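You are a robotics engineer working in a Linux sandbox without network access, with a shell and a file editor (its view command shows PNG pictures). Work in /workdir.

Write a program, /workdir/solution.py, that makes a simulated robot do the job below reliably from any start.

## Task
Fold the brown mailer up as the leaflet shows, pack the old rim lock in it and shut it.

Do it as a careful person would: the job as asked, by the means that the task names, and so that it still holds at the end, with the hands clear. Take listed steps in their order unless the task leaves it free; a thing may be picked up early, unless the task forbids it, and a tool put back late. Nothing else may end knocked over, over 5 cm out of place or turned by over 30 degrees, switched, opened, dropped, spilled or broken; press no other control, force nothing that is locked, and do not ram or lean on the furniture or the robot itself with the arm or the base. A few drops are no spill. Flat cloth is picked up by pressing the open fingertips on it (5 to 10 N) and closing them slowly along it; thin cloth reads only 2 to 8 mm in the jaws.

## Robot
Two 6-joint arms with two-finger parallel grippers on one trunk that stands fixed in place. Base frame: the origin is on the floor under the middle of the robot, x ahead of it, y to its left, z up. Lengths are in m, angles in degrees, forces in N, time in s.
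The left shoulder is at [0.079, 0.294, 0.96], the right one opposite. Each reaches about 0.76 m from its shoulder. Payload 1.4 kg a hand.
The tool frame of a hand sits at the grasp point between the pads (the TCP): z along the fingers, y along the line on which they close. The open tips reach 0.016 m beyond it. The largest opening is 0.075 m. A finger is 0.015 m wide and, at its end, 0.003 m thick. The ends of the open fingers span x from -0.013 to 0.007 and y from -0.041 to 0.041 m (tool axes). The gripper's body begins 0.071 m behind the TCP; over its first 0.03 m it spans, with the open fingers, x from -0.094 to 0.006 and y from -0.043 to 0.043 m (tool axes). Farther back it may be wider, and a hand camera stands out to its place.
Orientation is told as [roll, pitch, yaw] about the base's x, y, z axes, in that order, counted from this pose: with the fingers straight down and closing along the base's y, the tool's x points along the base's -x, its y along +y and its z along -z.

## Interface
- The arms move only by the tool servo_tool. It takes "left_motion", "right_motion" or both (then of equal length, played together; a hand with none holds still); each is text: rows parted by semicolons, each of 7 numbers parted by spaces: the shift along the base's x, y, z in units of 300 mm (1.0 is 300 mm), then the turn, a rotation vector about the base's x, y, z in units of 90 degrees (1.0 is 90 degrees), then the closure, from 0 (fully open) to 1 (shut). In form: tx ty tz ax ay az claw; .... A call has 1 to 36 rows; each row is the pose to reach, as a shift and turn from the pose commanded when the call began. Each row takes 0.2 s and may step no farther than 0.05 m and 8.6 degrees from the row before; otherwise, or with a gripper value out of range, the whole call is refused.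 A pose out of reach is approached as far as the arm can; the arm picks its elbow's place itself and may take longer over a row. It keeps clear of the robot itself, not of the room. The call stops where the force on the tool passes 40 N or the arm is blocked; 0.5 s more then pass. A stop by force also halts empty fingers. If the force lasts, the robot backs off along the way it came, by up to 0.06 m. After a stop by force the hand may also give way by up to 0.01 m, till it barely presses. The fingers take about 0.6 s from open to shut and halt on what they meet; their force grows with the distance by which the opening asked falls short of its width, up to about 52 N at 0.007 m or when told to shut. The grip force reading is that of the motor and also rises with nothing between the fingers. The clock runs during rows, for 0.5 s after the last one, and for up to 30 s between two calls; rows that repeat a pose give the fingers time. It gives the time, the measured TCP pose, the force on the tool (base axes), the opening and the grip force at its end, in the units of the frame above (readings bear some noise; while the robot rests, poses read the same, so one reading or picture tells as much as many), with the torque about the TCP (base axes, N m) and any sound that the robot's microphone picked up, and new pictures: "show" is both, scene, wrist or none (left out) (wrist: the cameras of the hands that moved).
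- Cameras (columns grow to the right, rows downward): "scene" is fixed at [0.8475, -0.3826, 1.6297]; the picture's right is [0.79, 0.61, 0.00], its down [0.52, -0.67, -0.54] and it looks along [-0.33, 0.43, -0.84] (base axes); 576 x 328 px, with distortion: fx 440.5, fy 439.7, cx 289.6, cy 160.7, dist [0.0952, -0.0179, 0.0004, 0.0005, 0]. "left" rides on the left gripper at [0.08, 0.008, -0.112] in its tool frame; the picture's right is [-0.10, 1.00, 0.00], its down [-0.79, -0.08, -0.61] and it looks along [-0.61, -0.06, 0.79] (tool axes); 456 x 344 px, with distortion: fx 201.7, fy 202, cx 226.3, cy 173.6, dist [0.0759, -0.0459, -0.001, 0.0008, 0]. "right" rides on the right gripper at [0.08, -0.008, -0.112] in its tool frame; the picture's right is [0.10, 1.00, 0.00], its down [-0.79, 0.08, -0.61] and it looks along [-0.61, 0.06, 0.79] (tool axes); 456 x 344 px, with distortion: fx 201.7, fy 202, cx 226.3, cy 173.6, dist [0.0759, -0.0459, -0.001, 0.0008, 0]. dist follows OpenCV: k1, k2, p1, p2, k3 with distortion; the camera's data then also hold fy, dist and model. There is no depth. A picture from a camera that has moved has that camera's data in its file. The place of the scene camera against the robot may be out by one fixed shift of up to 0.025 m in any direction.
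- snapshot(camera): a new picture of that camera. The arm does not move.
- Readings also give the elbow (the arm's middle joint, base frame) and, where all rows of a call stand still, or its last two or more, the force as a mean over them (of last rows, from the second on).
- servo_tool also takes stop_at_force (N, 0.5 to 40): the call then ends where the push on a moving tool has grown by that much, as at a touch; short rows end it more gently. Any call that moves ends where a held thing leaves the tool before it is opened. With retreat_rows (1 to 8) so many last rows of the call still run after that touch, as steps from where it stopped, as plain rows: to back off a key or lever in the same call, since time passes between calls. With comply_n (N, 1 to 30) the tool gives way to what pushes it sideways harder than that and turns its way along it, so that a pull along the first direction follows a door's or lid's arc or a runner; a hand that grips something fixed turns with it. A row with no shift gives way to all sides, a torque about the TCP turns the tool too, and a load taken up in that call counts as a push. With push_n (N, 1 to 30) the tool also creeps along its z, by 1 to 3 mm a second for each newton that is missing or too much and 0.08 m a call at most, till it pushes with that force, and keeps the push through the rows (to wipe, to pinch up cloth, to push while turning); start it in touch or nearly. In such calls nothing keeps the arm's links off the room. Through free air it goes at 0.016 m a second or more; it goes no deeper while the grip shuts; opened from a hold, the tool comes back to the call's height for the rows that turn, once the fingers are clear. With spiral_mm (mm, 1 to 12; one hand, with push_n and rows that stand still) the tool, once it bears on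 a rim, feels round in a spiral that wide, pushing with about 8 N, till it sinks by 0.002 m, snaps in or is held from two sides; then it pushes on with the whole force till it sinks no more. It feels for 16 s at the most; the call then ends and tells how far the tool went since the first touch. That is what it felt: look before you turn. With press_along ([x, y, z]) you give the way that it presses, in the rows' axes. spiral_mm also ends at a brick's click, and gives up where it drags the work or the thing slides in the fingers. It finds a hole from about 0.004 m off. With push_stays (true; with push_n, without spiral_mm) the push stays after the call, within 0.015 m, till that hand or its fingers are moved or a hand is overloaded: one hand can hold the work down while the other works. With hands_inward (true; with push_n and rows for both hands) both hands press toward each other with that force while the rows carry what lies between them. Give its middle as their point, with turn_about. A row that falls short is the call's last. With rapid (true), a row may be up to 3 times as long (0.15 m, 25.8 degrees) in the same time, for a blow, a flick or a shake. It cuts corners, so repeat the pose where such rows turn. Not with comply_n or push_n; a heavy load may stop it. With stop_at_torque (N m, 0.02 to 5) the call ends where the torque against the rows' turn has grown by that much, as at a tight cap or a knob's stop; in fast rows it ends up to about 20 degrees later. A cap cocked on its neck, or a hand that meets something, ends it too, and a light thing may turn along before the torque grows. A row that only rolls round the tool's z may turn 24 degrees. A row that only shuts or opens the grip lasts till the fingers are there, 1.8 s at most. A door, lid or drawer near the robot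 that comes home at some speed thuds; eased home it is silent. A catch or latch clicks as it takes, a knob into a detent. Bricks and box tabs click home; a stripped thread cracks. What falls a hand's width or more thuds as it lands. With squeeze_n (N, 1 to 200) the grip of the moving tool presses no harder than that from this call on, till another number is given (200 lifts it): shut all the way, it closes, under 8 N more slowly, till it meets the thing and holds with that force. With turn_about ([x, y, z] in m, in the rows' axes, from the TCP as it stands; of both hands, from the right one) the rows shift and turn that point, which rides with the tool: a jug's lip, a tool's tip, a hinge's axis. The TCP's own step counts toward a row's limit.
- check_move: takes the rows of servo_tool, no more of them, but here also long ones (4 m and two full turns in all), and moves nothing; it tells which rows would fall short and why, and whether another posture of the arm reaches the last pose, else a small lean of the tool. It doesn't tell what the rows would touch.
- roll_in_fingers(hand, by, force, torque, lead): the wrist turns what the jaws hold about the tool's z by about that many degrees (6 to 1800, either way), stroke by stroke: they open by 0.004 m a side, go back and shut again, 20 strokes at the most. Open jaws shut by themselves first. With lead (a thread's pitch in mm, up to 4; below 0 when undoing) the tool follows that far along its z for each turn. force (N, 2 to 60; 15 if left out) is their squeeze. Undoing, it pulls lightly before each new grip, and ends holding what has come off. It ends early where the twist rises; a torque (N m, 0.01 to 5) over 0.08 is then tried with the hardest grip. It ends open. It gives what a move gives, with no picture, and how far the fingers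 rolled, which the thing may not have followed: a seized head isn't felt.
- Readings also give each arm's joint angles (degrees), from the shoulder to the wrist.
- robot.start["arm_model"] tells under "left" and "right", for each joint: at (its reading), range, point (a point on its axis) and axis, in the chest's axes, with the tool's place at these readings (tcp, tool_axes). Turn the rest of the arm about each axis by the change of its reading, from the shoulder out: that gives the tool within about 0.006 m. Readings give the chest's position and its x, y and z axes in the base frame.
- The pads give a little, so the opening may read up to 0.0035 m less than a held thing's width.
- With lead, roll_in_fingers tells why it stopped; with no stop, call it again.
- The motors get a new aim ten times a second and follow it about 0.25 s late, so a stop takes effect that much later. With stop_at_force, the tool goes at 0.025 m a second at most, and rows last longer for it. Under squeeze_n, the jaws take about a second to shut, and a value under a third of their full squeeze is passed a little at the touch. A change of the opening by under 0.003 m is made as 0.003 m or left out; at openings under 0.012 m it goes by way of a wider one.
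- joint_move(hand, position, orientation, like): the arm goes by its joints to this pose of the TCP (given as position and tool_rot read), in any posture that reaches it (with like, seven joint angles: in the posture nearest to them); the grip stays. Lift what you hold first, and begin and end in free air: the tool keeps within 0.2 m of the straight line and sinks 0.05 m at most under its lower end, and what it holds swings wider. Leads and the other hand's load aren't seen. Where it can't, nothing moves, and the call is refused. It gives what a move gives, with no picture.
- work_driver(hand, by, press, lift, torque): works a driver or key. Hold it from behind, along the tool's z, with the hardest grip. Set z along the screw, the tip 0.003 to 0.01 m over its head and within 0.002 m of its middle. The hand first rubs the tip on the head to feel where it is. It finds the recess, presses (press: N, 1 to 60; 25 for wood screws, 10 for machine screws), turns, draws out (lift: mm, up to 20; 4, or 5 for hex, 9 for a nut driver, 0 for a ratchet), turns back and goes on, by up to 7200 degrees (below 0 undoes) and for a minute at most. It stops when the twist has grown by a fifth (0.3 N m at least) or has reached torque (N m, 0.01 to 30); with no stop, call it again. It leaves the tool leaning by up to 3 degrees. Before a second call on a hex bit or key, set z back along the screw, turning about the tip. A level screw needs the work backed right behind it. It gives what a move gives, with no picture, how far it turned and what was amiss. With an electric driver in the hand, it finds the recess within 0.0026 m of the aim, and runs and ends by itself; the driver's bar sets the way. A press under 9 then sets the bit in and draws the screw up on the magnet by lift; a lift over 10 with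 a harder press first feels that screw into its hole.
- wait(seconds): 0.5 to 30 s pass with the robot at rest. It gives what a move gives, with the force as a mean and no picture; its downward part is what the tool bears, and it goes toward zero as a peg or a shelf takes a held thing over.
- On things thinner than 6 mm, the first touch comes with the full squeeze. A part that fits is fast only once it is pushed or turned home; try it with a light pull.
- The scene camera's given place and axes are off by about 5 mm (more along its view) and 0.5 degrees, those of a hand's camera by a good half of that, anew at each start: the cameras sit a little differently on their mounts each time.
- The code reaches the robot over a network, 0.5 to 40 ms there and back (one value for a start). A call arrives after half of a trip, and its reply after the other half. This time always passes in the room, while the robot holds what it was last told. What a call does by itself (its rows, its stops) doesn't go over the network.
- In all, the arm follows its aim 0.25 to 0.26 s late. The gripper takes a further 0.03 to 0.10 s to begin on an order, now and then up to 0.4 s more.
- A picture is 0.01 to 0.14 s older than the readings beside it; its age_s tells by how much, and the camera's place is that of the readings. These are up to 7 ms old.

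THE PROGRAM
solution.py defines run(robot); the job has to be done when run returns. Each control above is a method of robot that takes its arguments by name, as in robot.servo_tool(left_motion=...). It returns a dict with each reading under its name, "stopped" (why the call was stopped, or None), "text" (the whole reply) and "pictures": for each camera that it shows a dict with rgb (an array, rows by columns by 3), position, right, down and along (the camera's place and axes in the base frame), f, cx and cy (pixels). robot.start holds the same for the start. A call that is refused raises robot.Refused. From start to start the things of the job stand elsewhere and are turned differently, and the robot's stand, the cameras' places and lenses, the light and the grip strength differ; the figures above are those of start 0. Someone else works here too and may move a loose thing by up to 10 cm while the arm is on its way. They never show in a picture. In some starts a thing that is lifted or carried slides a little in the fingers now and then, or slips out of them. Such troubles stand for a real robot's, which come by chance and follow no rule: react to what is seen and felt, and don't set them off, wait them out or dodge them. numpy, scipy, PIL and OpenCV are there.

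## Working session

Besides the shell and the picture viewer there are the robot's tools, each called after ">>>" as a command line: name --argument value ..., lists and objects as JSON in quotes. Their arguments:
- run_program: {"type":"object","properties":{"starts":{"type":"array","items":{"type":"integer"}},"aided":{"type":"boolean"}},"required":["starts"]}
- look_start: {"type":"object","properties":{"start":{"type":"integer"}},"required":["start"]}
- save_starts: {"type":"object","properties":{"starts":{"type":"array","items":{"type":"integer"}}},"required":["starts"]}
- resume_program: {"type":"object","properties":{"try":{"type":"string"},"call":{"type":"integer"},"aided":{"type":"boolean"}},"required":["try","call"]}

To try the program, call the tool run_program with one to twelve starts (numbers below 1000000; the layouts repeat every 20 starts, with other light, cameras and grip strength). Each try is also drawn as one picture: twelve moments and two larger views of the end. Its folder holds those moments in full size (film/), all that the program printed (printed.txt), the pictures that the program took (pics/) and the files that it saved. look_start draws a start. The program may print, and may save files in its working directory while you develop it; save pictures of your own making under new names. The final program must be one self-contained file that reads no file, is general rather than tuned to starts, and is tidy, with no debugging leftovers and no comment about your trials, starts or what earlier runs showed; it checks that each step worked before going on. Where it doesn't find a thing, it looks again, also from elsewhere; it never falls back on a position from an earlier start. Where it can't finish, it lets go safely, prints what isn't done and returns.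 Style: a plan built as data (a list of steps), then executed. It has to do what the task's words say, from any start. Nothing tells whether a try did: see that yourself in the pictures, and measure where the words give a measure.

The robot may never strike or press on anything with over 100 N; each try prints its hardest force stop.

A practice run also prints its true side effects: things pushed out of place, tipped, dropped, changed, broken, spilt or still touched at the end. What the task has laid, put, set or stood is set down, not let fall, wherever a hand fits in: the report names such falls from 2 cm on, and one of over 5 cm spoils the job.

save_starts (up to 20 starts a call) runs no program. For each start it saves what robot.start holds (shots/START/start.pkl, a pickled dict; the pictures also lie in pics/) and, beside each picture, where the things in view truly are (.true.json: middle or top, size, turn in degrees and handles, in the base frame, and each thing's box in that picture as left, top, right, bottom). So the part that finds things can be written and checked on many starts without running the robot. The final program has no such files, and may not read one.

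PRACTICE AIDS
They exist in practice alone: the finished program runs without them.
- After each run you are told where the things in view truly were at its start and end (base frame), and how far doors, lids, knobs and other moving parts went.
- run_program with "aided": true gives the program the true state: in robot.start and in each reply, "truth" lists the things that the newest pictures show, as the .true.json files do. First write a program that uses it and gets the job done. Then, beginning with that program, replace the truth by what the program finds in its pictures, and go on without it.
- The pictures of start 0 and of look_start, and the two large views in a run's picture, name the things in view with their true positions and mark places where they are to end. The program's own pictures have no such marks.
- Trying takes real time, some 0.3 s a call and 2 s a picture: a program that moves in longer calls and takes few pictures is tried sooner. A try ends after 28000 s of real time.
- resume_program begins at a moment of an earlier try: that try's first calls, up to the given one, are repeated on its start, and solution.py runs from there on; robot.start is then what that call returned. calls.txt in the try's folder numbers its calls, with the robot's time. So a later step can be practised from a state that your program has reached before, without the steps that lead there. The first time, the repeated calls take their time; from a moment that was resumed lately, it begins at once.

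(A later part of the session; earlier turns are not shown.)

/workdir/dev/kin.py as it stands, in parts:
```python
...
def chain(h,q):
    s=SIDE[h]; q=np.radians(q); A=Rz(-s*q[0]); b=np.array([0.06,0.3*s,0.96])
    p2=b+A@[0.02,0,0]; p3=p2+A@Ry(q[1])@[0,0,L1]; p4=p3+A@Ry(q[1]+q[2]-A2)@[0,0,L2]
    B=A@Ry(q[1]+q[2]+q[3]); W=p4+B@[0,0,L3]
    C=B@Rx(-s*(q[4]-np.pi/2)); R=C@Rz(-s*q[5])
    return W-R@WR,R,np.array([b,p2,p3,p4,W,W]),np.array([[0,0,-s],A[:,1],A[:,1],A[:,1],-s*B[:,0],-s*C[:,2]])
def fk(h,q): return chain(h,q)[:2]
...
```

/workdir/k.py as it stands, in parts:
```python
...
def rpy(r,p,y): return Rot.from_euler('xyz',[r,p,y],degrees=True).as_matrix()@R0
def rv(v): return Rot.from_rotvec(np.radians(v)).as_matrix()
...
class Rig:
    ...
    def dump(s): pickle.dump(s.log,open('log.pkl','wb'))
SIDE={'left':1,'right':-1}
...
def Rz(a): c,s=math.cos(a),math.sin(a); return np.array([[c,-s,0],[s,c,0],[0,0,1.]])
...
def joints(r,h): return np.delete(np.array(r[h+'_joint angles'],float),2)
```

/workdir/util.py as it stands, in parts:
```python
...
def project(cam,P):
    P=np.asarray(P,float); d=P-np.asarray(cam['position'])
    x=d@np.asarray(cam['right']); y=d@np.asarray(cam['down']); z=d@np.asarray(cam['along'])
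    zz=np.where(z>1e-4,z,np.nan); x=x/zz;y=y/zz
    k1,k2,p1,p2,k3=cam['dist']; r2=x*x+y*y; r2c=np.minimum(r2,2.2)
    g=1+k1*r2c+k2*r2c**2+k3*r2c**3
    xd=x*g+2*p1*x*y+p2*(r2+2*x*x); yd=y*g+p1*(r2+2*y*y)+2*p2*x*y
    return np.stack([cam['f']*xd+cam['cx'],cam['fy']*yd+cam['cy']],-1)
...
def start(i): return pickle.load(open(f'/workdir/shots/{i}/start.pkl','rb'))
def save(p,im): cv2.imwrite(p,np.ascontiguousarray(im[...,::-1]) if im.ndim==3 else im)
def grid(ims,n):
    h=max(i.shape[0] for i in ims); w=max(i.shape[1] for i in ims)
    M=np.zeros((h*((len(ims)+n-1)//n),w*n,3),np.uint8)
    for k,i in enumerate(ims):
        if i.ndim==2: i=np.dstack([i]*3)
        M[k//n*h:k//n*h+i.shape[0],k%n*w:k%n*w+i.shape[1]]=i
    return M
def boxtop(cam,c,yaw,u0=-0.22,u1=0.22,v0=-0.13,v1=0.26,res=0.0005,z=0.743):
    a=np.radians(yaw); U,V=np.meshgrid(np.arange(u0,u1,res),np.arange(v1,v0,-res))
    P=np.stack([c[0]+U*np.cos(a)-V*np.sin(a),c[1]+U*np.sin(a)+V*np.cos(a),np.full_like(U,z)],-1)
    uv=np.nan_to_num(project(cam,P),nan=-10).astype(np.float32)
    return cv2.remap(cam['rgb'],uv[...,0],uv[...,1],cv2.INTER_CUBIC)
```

View /workdir/v/a.png

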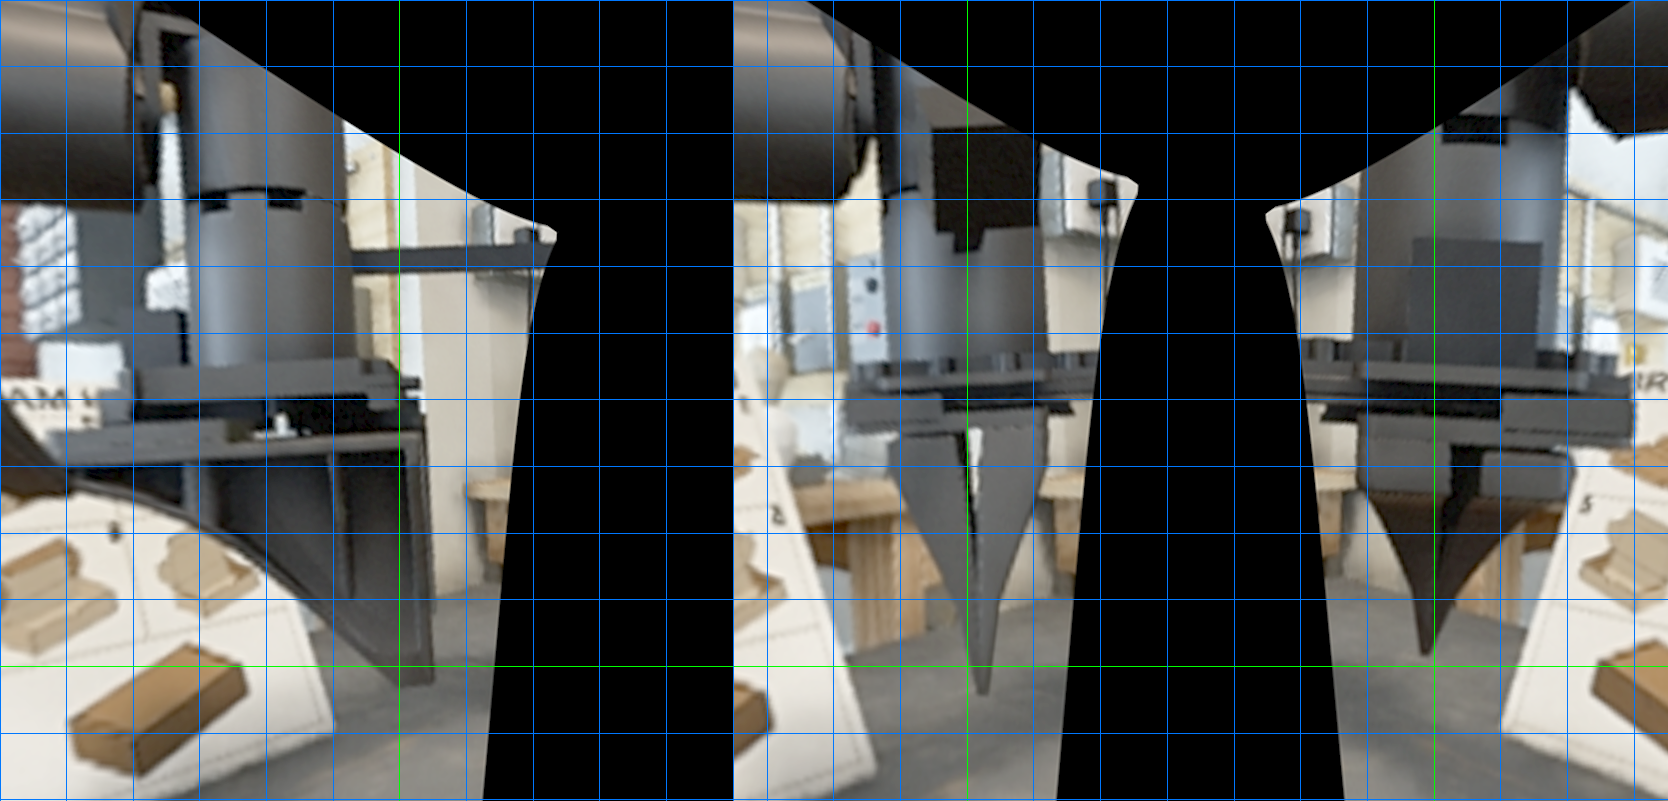

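```bash
cd /workdir; cat > t3.py <<'EOF'
from util import *
from k import *
from scipy.ndimage import map_coordinates
half=[(0,-87),(5,-88.3),(8.7,-92),(10,-97),(85,-97),(106,-95.5),(131,-80),(131,-54),(131,-50.5),(136.4,-50.5),(136.4,-47),(143,-46.5),(190,-44.5),(190,-9),(190,9),(190,44.5),(143,46.5),(136.4,47),(136.4,50.5),(131,50.5),(131,54),(131,80),(106,95.5),(85,97),(79,99),(86,101.5),(96,110),(106,124),(116,142),(116,173),(79,186),(77,193),(73,193),(73,216),(70.3,226),(63,233.3),(53,236),(0,236)]
def samples(half,step=4):
    P=[];N=[];I=[]
    for k,(a,b) in enumerate(zip(half[:-1],half[1:])):
        a=np.array(a,float);b=np.array(b,float);l=np.linalg.norm(b-a)
        if l<6.5 and k>2 or k in (13,23): continue
        n=max(1,int(l/step)); t=(b-a)/l
        for s in (np.arange(n)+.5)/n:
            p=a+(b-a)*s; nn=np.array([t[1],-t[0]])
            for m in (1,-1): P.append(p*[m,1]);N.append(nn*[m,1]);I.append(k)
    for m in (1,-1):
        for v in (-7,-3.5,0,3.5,7):
            P+= [(m*79.3,v),(m*83.7,v)]; N+=[(m,0),(-m,0)]; I+=[100,101]
        for s in (1,-1): P.append((m*81.5,s*10.3));N.append((0,-s));I.append(102)
    return np.array(P)/1000,np.array(N,float),np.array(I)
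def cardness(rgb):
    f=rgb.astype(np.float32); return (f[...,0]-f[...,2])/(f[...,0]+f[...,2]+30), f.max(-1)
def setpose(cam,p,R): c=dict(cam); c['position']=p; c['right'],c['down'],c['along']=R.T; return c
def getpose(cam): return np.array(cam['position'],float),Rot.from_matrix(np.column_stack([cam['right'],cam['down'],cam['along']])).as_matrix()
def fit(cam,c,yaw,S,mask=None):
    P,N,I=S; A=Rz(np.radians(yaw)); p,R=getpose(cam)
    X=np.c_[P,np.zeros(len(P))]@A.T+[c[0],c[1],0.743]; Nw=np.c_[N,np.zeros(len(P))]@A.T
    near=((p-X)*Nw).sum(1)>0; X[near&(I<100),2]-=0.003; X[near&(I>=100),2]-=0.0015
    F,V=cardness(cam['rgb']); F=cv2.GaussianBlur(F,(0,0),0.7); H,W=F.shape
    bad=np.zeros_like(F) if mask is None else mask.astype(np.float32)
    def geo(p,R):
        cc=setpose(cam,p,R); u=project(cc,X); t=project(cc,X+np.cross([0,0,1],Nw)*1e-3)-u; n=np.c_[t[:,1],-t[:,0]]; n/=np.linalg.norm(n,axis=1)[:,None]
        n*=np.sign(((project(cc,X+Nw*1e-3)-u)*n).sum(1))[:,None]; return np.nan_to_num(u,nan=-999),np.nan_to_num(n)
    def at(im,u,cv=0): return map_coordinates(im,[u[...,1],u[...,0]],order=1,cval=cv)
    u,n=geo(p,R); Fb=cv2.GaussianBlur(F,(0,0),1.5)
    D=np.array([(a,b) for a in range(-36,37,3) for b in range(-36,37,3)],float)
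    U=u[None]+D[:,None]; sc=(np.clip(at(Fb,U-3*n)-at(Fb,U+3*n),-.1,.15)*(at(bad,U+3*n,1)<.1)*(at(bad,U-3*n,1)<.1)).sum(1); d=D[sc.argmax()]
    R=R@rv(np.degrees([d[1]/cam['f'],-d[0]/cam['f'],0]))
    for rng in (14,10,7,5,4,3,3,2.5,2.5):
        u,n=geo(p,R); s=np.arange(-rng,rng+.01,.5); U=u[:,None]+s[None,:,None]*n[:,None]
        G=at(F,U-n[:,None])-at(F,U+n[:,None]); okk=(at(bad,U,1).max(1)<.1)
        k=np.clip((G*(1-.5*(s/rng)**2)).argmax(1),1,len(s)-2); r=np.arange(len(k)); g0,g1,g2=G[r,k-1],G[r,k],G[r,k+1]
        e=s[k]+.5*np.clip(.5*(g0-g2)/np.minimum(g0-2*g1+g2,-1e-6),-1,1); okk&=g1>0.04
        J=np.zeros((len(X),6))
        for j in range(6):
            dd=np.zeros(6);dd[j]=1e-5
            J[:,j]=np.nan_to_num(((project(setpose(cam,p+dd[:3],Rot.from_rotvec(dd[3:]).as_matrix()@R),X)-u)*n).sum(1))/1e-5
        x=np.zeros(6); sg=max(rng/5,.5)
        for it in range(6):
            w=okk/(1+((e-J@x)/sg)**2); Hh=J.T@(J*w[:,None]); x=np.linalg.solve(Hh+np.diag([1e3]*3+[1e2]*3),J.T@(w*e))
        p=p+x[:3];R=Rot.from_rotvec(x[3:]).as_matrix()@R
    res=e-J@x; pxmm=np.abs(((project(setpose(cam,p,R),X+Nw*1e-3)-geo(p,R)[0])*n).sum(1))
    return p,R,Hh,res,okk,pxmm,geo(p,R)[0]
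if __name__=='__main__':
    L=[x for x in pickle.load(open('runs/003_start3/log.pkl','rb')) if x[0]=='cal']; c,yaw=pickle.load(open('poses.pkl','rb'))[3]
    S=samples(half); out=[]; ims=[]; E=[]
    masks={}
    for h in SIDE:
        for cl in (0,1):
            st=np.array([cardness(r['pictures'][h]['rgb'])[1] for t,cc,r,l in L if cc==h and (l[h+'_width']<0.01)==cl]); 
            m=(np.percentile(st,60,axis=0)<62).astype(np.uint8); masks[h,cl]=cv2.dilate(cv2.morphologyEx(m,cv2.MORPH_CLOSE,np.ones((15,15))),np.ones((5,5)))
    for t,h,r,l in L:
        cam=r['pictures'][h]; p,R,Hh,res,okk,pxmm,u=fit(cam,c,yaw,S,masks[h,l[h+'_width']<0.01]); p0,Rc=getpose(cam)
        tp=np.array(l[h+'_position']); tt=p+R@Rc.T@(tp-p0)
        print(h[0],np.round(joints(l,h)).astype(int),okk.sum(),'%.2f'%np.median(abs(res[okk])),'tcp',np.round((tt-tp)*1000,1),'rot',np.round(np.degrees(Rot.from_matrix(R@Rc.T).as_rotvec()),1))
        out.append((h,l,cam,p,R,Hh)); E.append(np.where(okk&(pxmm>.6),res/pxmm,np.nan))
        im=cam['rgb'].copy()
        for a,o in zip(u,okk):
            if abs(a).max()<999: cv2.circle(im,(int(round(a[0])),int(round(a[1]))),0,(0,255,0) if o else (255,0,0))
        ims.append(im)
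    save('v/a.png',grid(ims[::5],4)); pickle.dump(out,open('cal3.pkl','wb')); E=np.array(E)
    print([(k,half[k] if k<100 else '',round(float(np.nanmedian(E[:,S[2]==k])),1)) for k in np.unique(S[2])])
EOF
python3 t3.py 2>&1 | grep -v Warn | awk 'NR%2==0 || NR>52'
```

```text
l [22 67 44 78 62 23] 139 0.26 tcp [-0.8  6.  -5. ] rot [ 0.9 -1.1 -1.9]
l [24 45 86 50 72 75] 182 0.48 tcp [-5.3  3.4 -3.3] rot [ 1.9 -0.4 -2. ]
l [ 46  25  88  43 114  40] 156 0.17 tcp [ 1.  14.8 -2.7] rot [ 2.   0.  -2.1]
l [ 42  57  52  57  69 -14] 104 0.19 tcp [ 5.9  6.2 -6.8] rot [ 1.7 -1.1 -1.8]
l [ 49  54  54  69  85 -40] 163 0.34 tcp [ 9.1  3.3 -1.6] rot [ 1.8 -0.3 -2.3]
l [ 22  32 102  36  76 102] 161 0.39 tcp [-6.4  1.2 -4. ] rot [ 1.7 -0.1 -1.7]
l [38 57 44 74 93 33] 167 0.28 tcp [ 1.1 11.5 -1.3] rot [ 1.4 -0.1 -1.9]
l [36 30 98 28 83 49] 156 0.25 tcp [-2.1  8.6 -7.7] rot [ 2.2 -1.  -1.5]
l [ 54  48  66  53 112  -7] 142 0.36 tcp [ 7.1 10.  -0.7] rot [ 1.9 -0.3 -1.7]
l [35 53 62 60 72  0] 125 0.32 tcp [ 5.1  9.1 -4.8] rot [ 1.5 -0.9 -1.2]
l [35 32 90 48 97 83] 188 0.27 tcp [-4.2  7.  -4. ] rot [ 2.2 -0.1 -1.7]
l [ 27  19 114  16  94  65] 149 0.25 tcp [-3.7  8.2 -6.9] rot [ 2.2  0.2 -1.1]
l [25 54 55 70 70 78] 204 0.36 tcp [-5.8  2.9 -4.2] rot [ 1.9 -0.6 -2. ]
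r [26 32 83 43 77 42] 167 0.22 tcp [1.  1.8 0.6] rot [-2.4 -1.4  1.7]
r [ 59  34  79  40 110 -33] 158 0.30 tcp [ 4.3  2.  -1.4] rot [-2.5 -0.7  2.4]
r [38 38 72 43 94 12] 148 0.21 tcp [1.5 1.2 1.4] rot [-2.4 -1.1  2.2]
r [41 54 48 68 85 -5] 180 0.32 tcp [ 5.1 -0.6 -1.3] rot [-1.3 -1.2  2.5]
r [ 32  25 103  48  90 106] 157 0.32 tcp [-1.6 -2.3 -0.2] rot [-2.  -1.5  2.4]
r [ 32  36  76  74 101  96] 127 0.19 tcp [-0.2 -0.8  0.9] rot [-1.5 -1.3  2.4]
r [30 45 62 76 91 99] 146 0.31 tcp [-2.8 -0.1 -0.5] rot [-1.6 -1.9  3. ]
r [ 26   1 144  -8  81  81] 157 0.20 tcp [-1.4 -0.4  1.5] rot [-3.  -1.4  0.9]
r [ 20  17 116  21  77  94] 143 0.29 tcp [-1.7  2.5  0.4] rot [-3.4 -1.1  1.5]
r [ 28  17 119   7  77  48] 175 0.18 tcp [ 0.4 -0.8  0.3] rot [-2.6 -1.5  1.3]
r [ 27  48  72  74  82 102] 118 0.31 tcp [ 1.3 -0.9 -0.3] rot [-1.7 -1.4  2.3]
r [ 50  40  66  64  86 -12] 199 0.34 tcp [ 4.2  1.5 -1.9] rot [-1.4 -1.3  2.5]
r [13 61 42 76 59 45] 151 0.33 tcp [ 1.9  0.3 -3.4] rot [-1.1 -1.4  2.2]
[(np.int64(0), (0, -87), -0.3), (np.int64(1), (5, -88.3), -0.2), (np.int64(2), (8.7, -92), -0.4), (np.int64(3), (10, -97), 0.3), (np.int64(4), (85, -97), -1.4), (np.int64(5), (106, -95.5), -0.9), (np.int64(6), (131, -80), 0.1), (np.int64(10), (136.4, -47), 0.2), (np.int64(11), (143, -46.5), -0.0), (np.int64(12), (190, -44.5), -0.1), (np.int64(14), (190, 9), -0.1), (np.int64(15), (190, 44.5), 0.4), (np.int64(16), (143, 46.5), 0.7), (np.int64(20), (131, 54), -0.2), (np.int64(21), (131, 80), -0.1), (np.int64(22), (106, 95.5), -0.2), (np.int64(24), (79, 99), -1.4), (np.int64(25), (86, 101.5), -0.0), (np.int64(26), (96, 110), 0.8), (np.int64(27), (106, 124), 1.0), (np.int64(28), (116, 142), 0.2), (np.int64(29), (116, 173), 0.6), (np.int64(30), (79, 186), 0.3), (np.int64(32), (73, 193), -0.1), (np.int64(33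), (73, 216), -0.8), (np.int64(34), (70.3, 226), -1.1), (np.int64(35), (63, 233.3), -0.6), (np.int64(36), (53, 236), -0.1), (np.int64(100), '', -0.1), (np.int64(101), '', 0.4), (np.int64(102), '', 1.1)]
```

View /workdir/v/a.png

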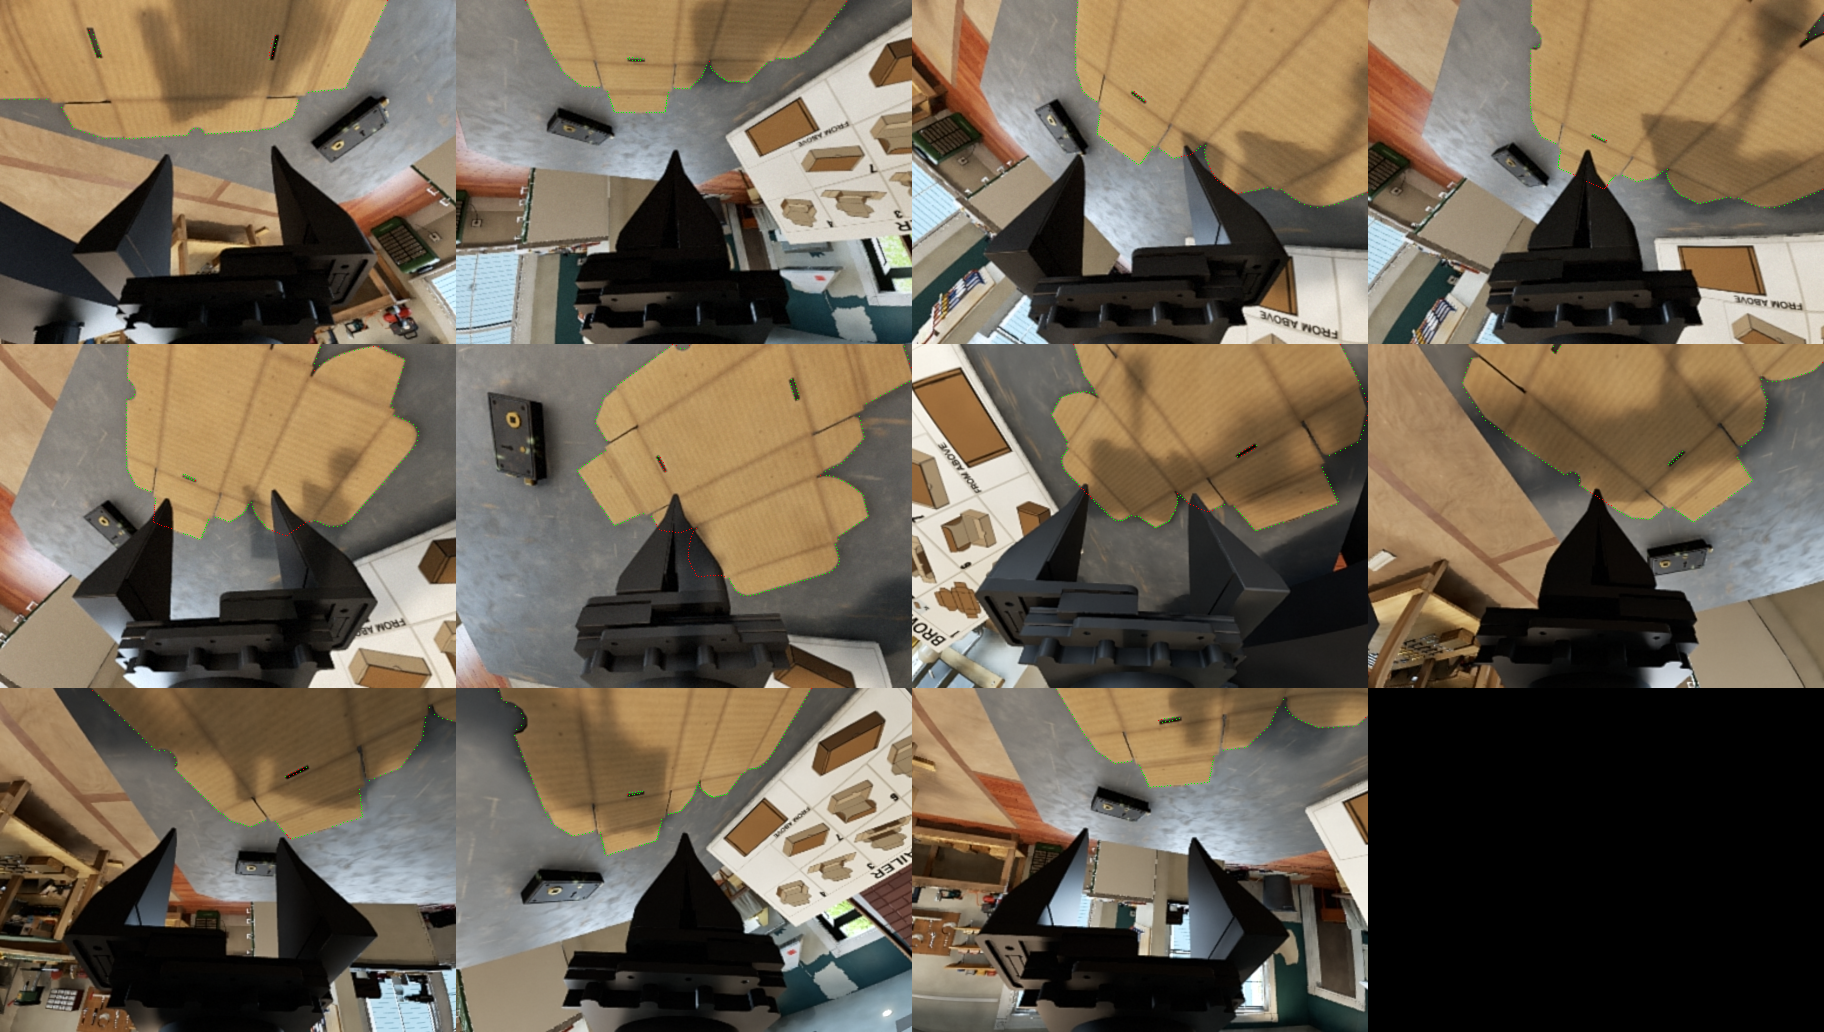

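```bash
cd /workdir; cat > t4.py <<'EOF'
from t3 import *
out=pickle.load(open('cal3.pkl','rb')); c,yaw=pickle.load(open('poses.pkl','rb'))[3]
acc=0;ws=0
res=0.00022
for h,l,cam,p,R,Hh in out:
    cc=setpose(cam,p,R); im=boxtop(cc,c,yaw,-0.2,0.2,-0.105,0.245,res).astype(np.float32)
    U,V=np.meshgrid(np.arange(-0.2,0.2,res),np.arange(0.245,-0.105,-res)); a=np.radians(yaw)
    d=np.sqrt((c[0]+U*np.cos(a)-V*np.sin(a)-p[0])**2+(c[1]+U*np.sin(a)+V*np.cos(a)-p[1])**2+(p[2]-.743)**2)
    m=cv2.erode((cv2.blur(im.max(-1),(25,25))>62).astype(np.uint8),np.ones((41,41))); w=m*((p[2]-.743)/d**2)**8
    acc=acc+im*w[...,None]; ws=ws+w
M=acc/(ws[...,None]+1e-9)
im=np.clip(M*1.2,0,255).astype(np.uint8); f=lambda u,v:(int((u/1000+0.2)/res),int((0.245-v/1000)/res))
for a,b in zip(half[:-1],half[1:]): cv2.line(im,f(*a),f(*b),(0,255,0),1)
for u in range(-200,200,10): cv2.line(im,f(u,-105),f(u,-103 if u%50 else -100),(255,255,0))
for v in range(-100,240,10): cv2.line(im,f(-200,v),f(-198 if v%50 else -195,v),(255,255,0))
save('v/a.png',im)
from scipy.optimize import least_squares
for h in SIDE:
  D=[o for o in out if o[0]==h]
  for mode in ('off','off+cam','off+cam+grav','off+cam+grav+hand','off+cam+grav+play','off+cam+grav+base','off+cam+gain','off+cam+grav+gain'):
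    def resid(x,show=False):
        o=[];E=[]
        for _,l,cam,p,R,Hh in D:
            tp=np.array(l[h+'_position']);tR=rpy(*l[h+'_tool_rot']); q=joints(l,h); p0,Rc=getpose(cam)
            P,RR,pts,ax=chain(h,q)
            ms=[(1,(pts[1]+pts[2])/2,1.2),(2,(pts[2]+pts[3])/2,1.0),(3,pts[4],.45),(4,pts[4]+RR[:,2]*.02,.4),(5,pts[4]+RR[:,2]*.08,.5)]
            tau=np.array([sum(np.cross(x_-pts[j],[0,0,-9.8*m])@ax[j] for k,x_,m in ms if k>=j) for j in range(6)])
            dq=x[:6].copy()
            if 'grav' in mode: dq+=x[12:18]*tau
            if 'play' in mode: dq+=x[18:24]*np.tanh(tau/.05)
            if 'gain' in mode: dq+=x[24:30]*(q-np.array([35,40,80,50,90,40]))/57
            P2,R2=fk(h,q+dq); dR=R2@RR.T
            pp=P2-P+tp+dR@(p0-tp); Rp=dR@Rc
            if 'cam' in mode: pp=pp+R2@x[6:9]/1000; Rp=rv(R2@x[9:12])@Rp
            if 'base' in mode: pp=pp+x[18:21]/1000
            e=np.r_[p-pp,Rot.from_matrix(R@Rp.T).as_rotvec()]
            C=np.linalg.inv(Hh)*4+np.diag([3e-4**2]*3+[1e-3**2]*3)
            o.append(np.linalg.cholesky(np.linalg.inv(C)).T@e)
            E.append(np.r_[(e[:3]+np.cross(e[3:],tp-p0))*1000,np.degrees(e[3:])])
        if show: return np.array(E)
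        return np.r_[np.concatenate(o),x/np.r_[[3]*6,[4]*3,[1]*3,[3]*18]]
    s=least_squares(resid,np.zeros(30),loss='soft_l1'); E=resid(s.x,True)
    print(h,mode,'cost %.0f'%s.cost,'rms',np.round(E.std(0),2),'\n    ',np.round(s.x[np.abs(s.x)>1e-5],2).tolist())
EOF
python3 t4.py
```

```text
left off cost 202 rms [3.22 3.04 1.58 0.47 0.36 0.29] 
     [-0.11, -0.41, 1.35, -0.21, 1.42, -2.19]
left off+cam cost 107 rms [1.5  1.94 0.98 0.54 0.38 0.3 ] 
     [-0.15, -0.07, 0.31, 0.34, 1.18, -2.29, 2.87, 2.54, 1.95, -0.2, -0.15, -0.11]
left off+cam+grav cost 78 rms [1.48 1.65 0.86 0.51 0.29 0.29] 
     [-0.01, 0.71, -1.05, 0.65, 1.34, -2.21, 2.87, 3.55, 1.87, -0.05, -0.18, -0.16, -0.04, 0.15, 0.53, -0.26]
left off+cam+grav+hand cost 78 rms [1.48 1.65 0.86 0.51 0.29 0.29] 
     [-0.01, 0.71, -1.05, 0.65, 1.34, -2.21, 2.87, 3.55, 1.87, -0.05, -0.18, -0.16, -0.04, 0.15, 0.53, -0.26]
left off+cam+grav+play cost 77 rms [1.49 1.68 0.87 0.51 0.29 0.29] 
     [-0.0, 0.4, -0.49, 0.51, 1.35, -2.2, 2.8, 3.48, 1.38, -0.06, -0.16, -0.17, -0.05, 0.16, 0.35, -0.22, 0.4, -0.49, 0.07, -0.04]
left off+cam+grav+base cost 56 rms [1.1  1.61 0.73 0.49 0.24 0.27] 
     [0.06, -1.79, 0.75, 0.6, 1.21, -2.14, 2.66, 4.36, 4.36, 0.09, -0.37, -0.14, 0.09, 0.12, 0.72, 1.4, 5.92, -3.32, 0.21]
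left off+cam+gain cost 65 rms [1.33 1.83 0.81 0.5  0.27 0.29] 
     [0.03, 0.96, -0.99, 1.13, 1.27, -2.15, 2.41, 4.24, -0.18, 0.14, -0.39, -0.14, -1.04, -0.95, -0.66, -1.01, -0.02, 0.22]
left off+cam+grav+gain cost 56 rms [1.19 1.64 0.72 0.5  0.25 0.28] 
     [-0.01, -2.57, -1.49, 1.56, 1.19, -2.19, 2.52, 4.05, 2.5, 0.09, -0.43, -0.17, 0.36, 0.02, 0.64, -0.29, -0.96, -1.63, 0.61, 0.2, -0.52, 0.22]
right off cost 165 rms [1.44 1.69 1.9  0.43 0.48 0.35] 
     [0.46, -0.38, 0.56, -0.56, 1.64, -2.31]
right off+cam cost 134 rms [1.66 1.6  1.71 0.35 0.39 0.33] 
     [0.45, -0.09, 0.5, -0.48, 1.61, -2.25, -0.8, 0.09, -0.64, -0.25, -0.24, -0.2]
right off+cam+grav cost 116 rms [1.42 1.62 1.75 0.3  0.29 0.31] 
     [0.46, -0.41, -0.41, -0.43, 1.47, -2.4, -0.74, -0.74, 0.61, -0.24, -0.39, -0.06, 0.04, 0.13, 0.61, -0.23]
right off+cam+grav+hand cost 116 rms [1.42 1.62 1.75 0.3  0.29 0.31] 
     [0.46, -0.41, -0.41, -0.43, 1.47, -2.4, -0.74, -0.74, 0.61, -0.24, -0.39, -0.06, 0.04, 0.13, 0.61, -0.23]
right off+cam+grav+play cost 113 rms [1.47 1.66 1.8  0.29 0.29 0.31] 
     [0.47, -0.18, -0.24, -0.52, 1.5, -2.37, -0.98, -0.76, 0.63, -0.22, -0.35, -0.07, 0.02, 0.17, 0.37, -0.87, -0.18, -0.24, 0.14, 0.11]
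right off+cam+grav+base cost 105 rms [1.15 1.67 1.77 0.31 0.33 0.33] 
     [0.37, -1.85, 1.23, -0.67, 1.45, -2.51, -0.59, -1.16, 1.61, -0.44, -0.5, -0.03, 0.11, 0.08, 0.64, 0.74, 4.08, 3.59, 1.66]
right off+cam+gain cost 107 rms [1.43 1.54 1.64 0.35 0.31 0.24] 
     [0.44, 0.68, -0.4, 0.06, 1.34, -2.45, -0.77, -1.02, -2.29, -0.42, -0.73, -0.02, -1.17, -0.53, -0.67, -0.85, -0.08, 0.29]
right off+cam+grav+gain cost 97 rms [1.2  1.54 1.54 0.32 0.33 0.23] 
     [0.41, -4.0, 0.37, 0.25, 1.3, -2.44, -0.52, -0.9, -0.92, -0.37, -0.72, -0.05, 0.5, -0.25, 0.64, 0.1, -1.02, -2.63, 0.26, 0.08, -0.16, 0.3]
```

View /workdir/v/a.png

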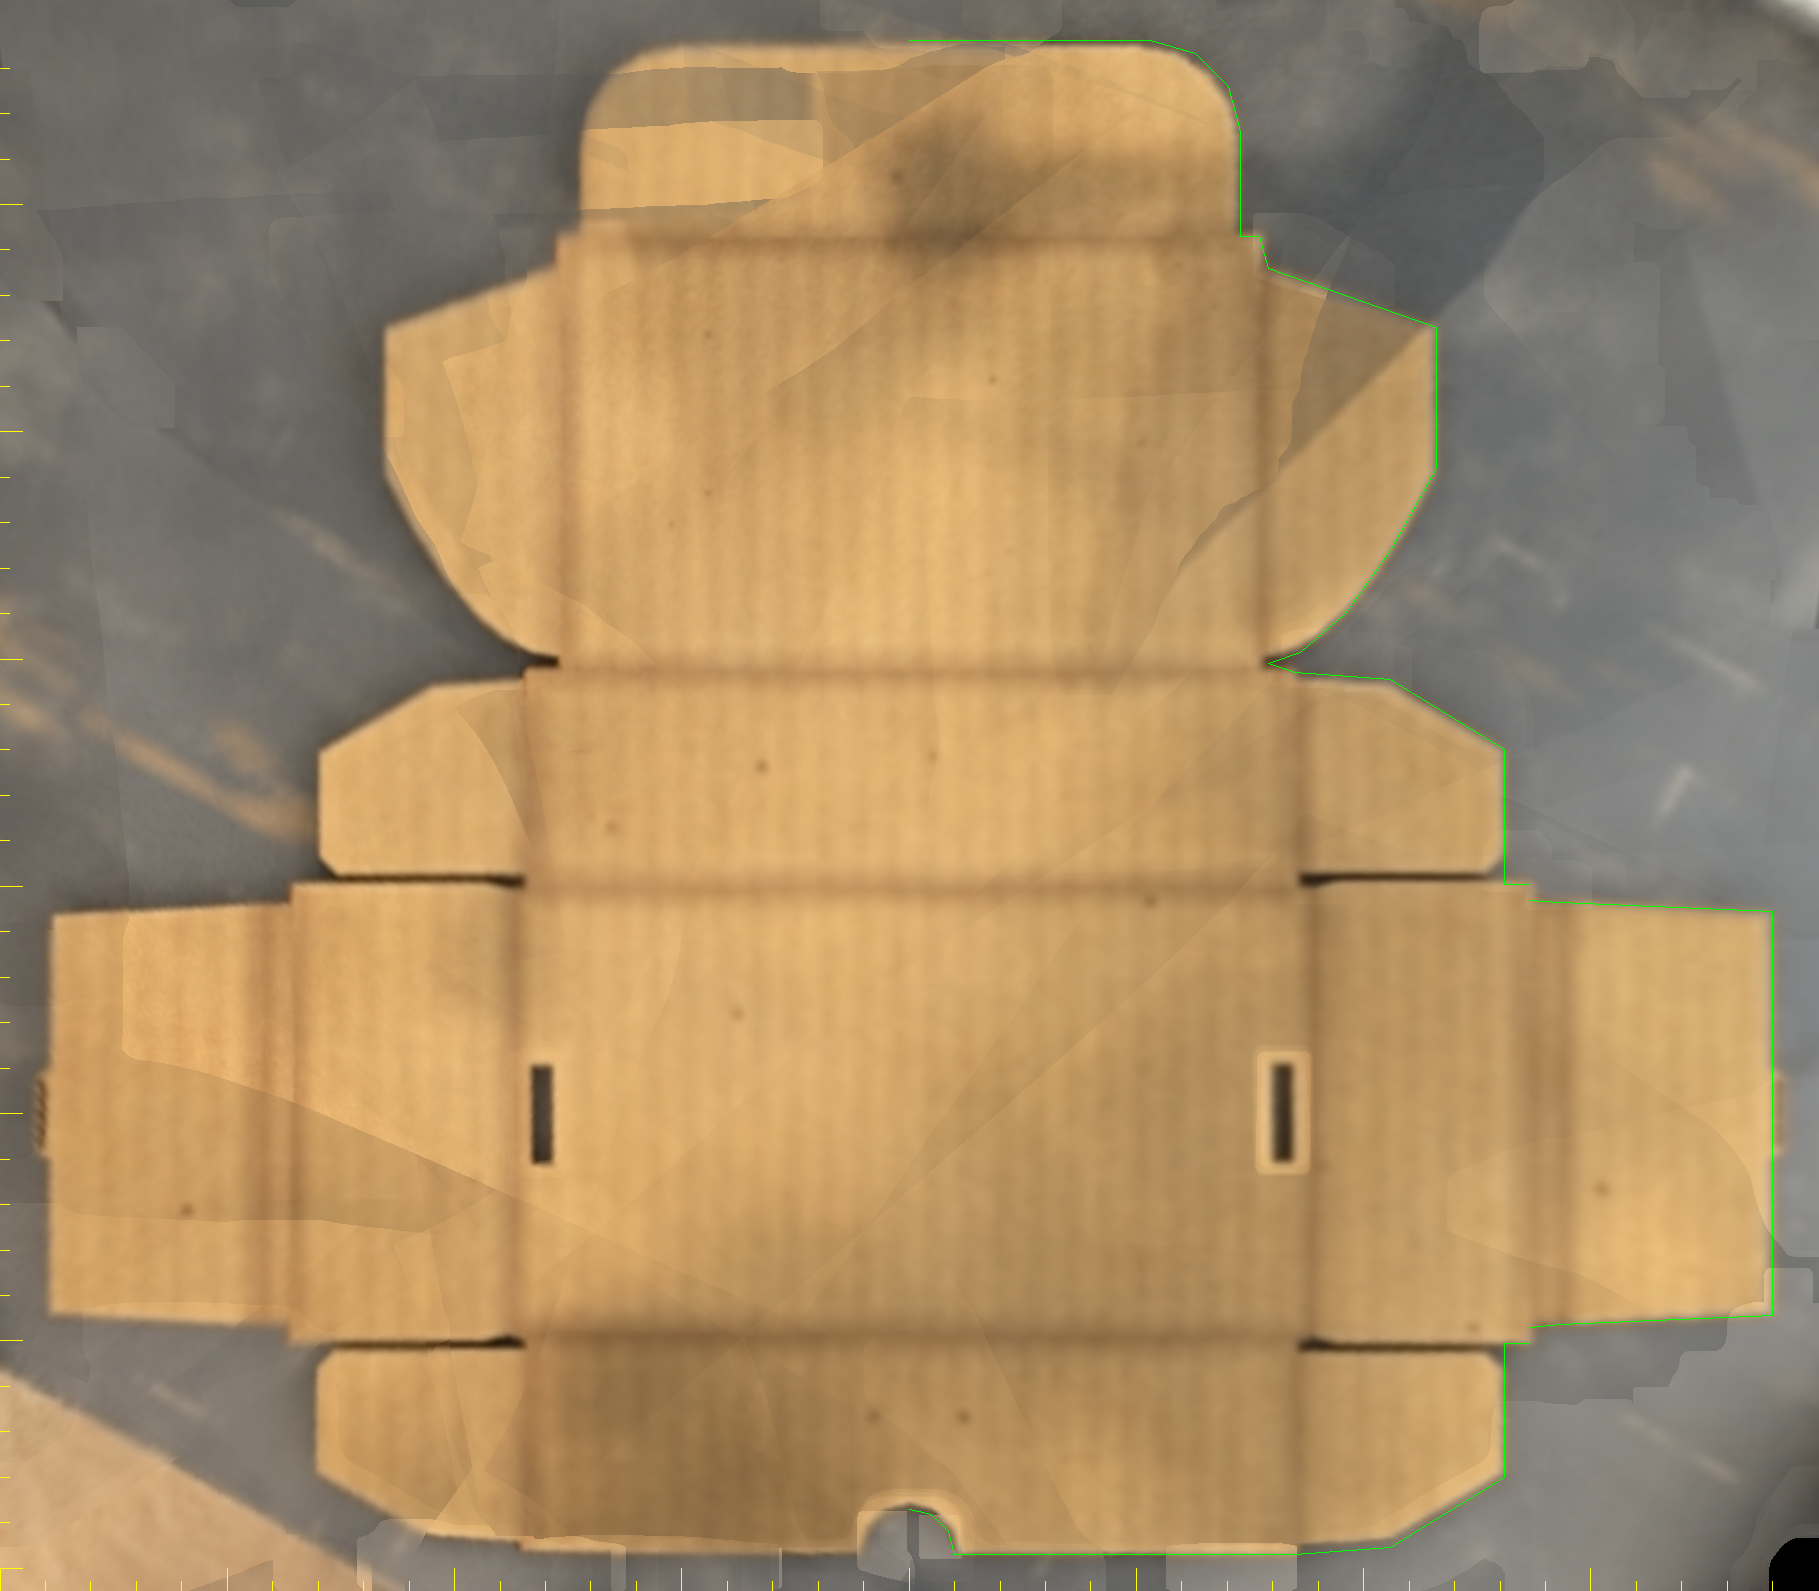

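```bash
cd /workdir; cat > t5.py <<'EOF'
from t3 import *
def ray(cam,u):
    K=np.array([[cam['f'],0,cam['cx']],[0,cam['fy'],cam['cy']],[0,0,1]]); x=cv2.undistortPoints(np.array(u,float).reshape(-1,1,2),K,np.array(cam['dist'],float))[:,0]
    return np.c_[x,np.ones(len(x))]@getpose(cam)[1].T
ims=[];M=[]
for i in range(20):
    d=start(i)
    for h in SIDE:
        cam=d['pictures'][h]; p=np.array(d[h+'_position']); R=rpy(*d[h+'_tool_rot']); pc,Rc=getpose(cam)
        M.append(np.r_[R.T@(pc-p)*1000,R.T@Rc[:,2],cam['f']])
        row=[]
        for s in (-1,1):
            u=project(cam,p+R@[0.006,s*0.039,0.008]); 
            t=cv2.getRectSubPix(cam['rgb'],(41,41),(float(u[0]),float(u[1]))); t=cv2.resize(t,None,fx=4,fy=4,interpolation=cv2.INTER_CUBIC)
            for P,col in (([0.006,s*0.039,0.008],(0,255,0)),([0.006,s*0.039,0.016],(255,0,0)),([-0.005,s*0.039,0.008],(0,255,255))):
                v=(project(cam,p+R@P)-u+20.5)*4; cv2.circle(t,(int(v[0]),int(v[1])),2,col,-1)
            ims.append(t)
save('v/a.png',grid(ims[:40],10)); M=np.array(M); print(np.round(M[:12],2)); print(M[::2].mean(0),M[::2].std(0),M.min(0),M.max(0))
EOF
python3 t5.py
```

```text
[[ 8.0400e+01  8.3200e+00 -1.1222e+02 -6.1000e-01 -6.0000e-02  7.9000e-01
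   2.0170e+02]
 [ 7.9770e+01 -7.7600e+00 -1.1060e+02 -6.1000e-01  6.0000e-02  7.9000e-01
   2.0170e+02]
 [ 7.9660e+01  7.7500e+00 -1.1213e+02 -6.1000e-01 -6.0000e-02  7.9000e-01
   2.0170e+02]
 [ 7.9680e+01 -8.2800e+00 -1.1111e+02 -6.1000e-01  6.0000e-02  7.9000e-01
   2.0170e+02]
 [ 8.0160e+01  7.6900e+00 -1.1219e+02 -6.1000e-01 -6.0000e-02  7.9000e-01
   2.0170e+02]
 [ 7.9950e+01 -8.1100e+00 -1.1089e+02 -6.1000e-01  6.0000e-02  7.9000e-01
   2.0170e+02]
 [ 7.9820e+01  8.2600e+00 -1.1249e+02 -6.1000e-01 -6.0000e-02  7.9000e-01
   2.0170e+02]
 [ 7.9890e+01 -8.0600e+00 -1.1110e+02 -6.1000e-01  6.0000e-02  7.9000e-01
   2.0170e+02]
 [ 8.0420e+01  8.0800e+00 -1.1216e+02 -6.1000e-01 -6.0000e-02  7.9000e-01
   2.0170e+02]
 [ 8.0270e+01 -7.7400e+00 -1.1099e+02 -6.1000e-01  6.0000e-02  7.9000e-01
   2.0170e+02]
 [ 8.0230e+01  8.0600e+00 -1.1232e+02 -6.1000e-01 -6.0000e-02  7.9000e-01
   2.0170e+02]
 [ 8.0190e+01 -7.7600e+00 -1.1108e+02 -6.1000e-01  6.0000e-02  7.9000e-01
   2.0170e+02]]
[ 8.01022698e+01  7.83814231e+00 -1.12266940e+02 -6.09038577e-01
 -5.96733974e-02  7.90890851e-01  2.01700000e+02] [3.94874085e-01 4.81984481e-01 1.37331069e-01 1.01720370e-03
 1.07995688e-03 7.47140718e-04 5.68434189e-14] [ 7.93711872e+01 -8.28394120e+00 -1.12538098e+02 -6.12082373e-01
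 -6.13823780e-02  7.88455851e-01  2.01700000e+02] [ 8.11678074e+01  8.73566966e+00 -1.09878305e+02 -6.06956098e-01
  6.27163056e-02  7.92448987e-01  2.01700000e+02]
```

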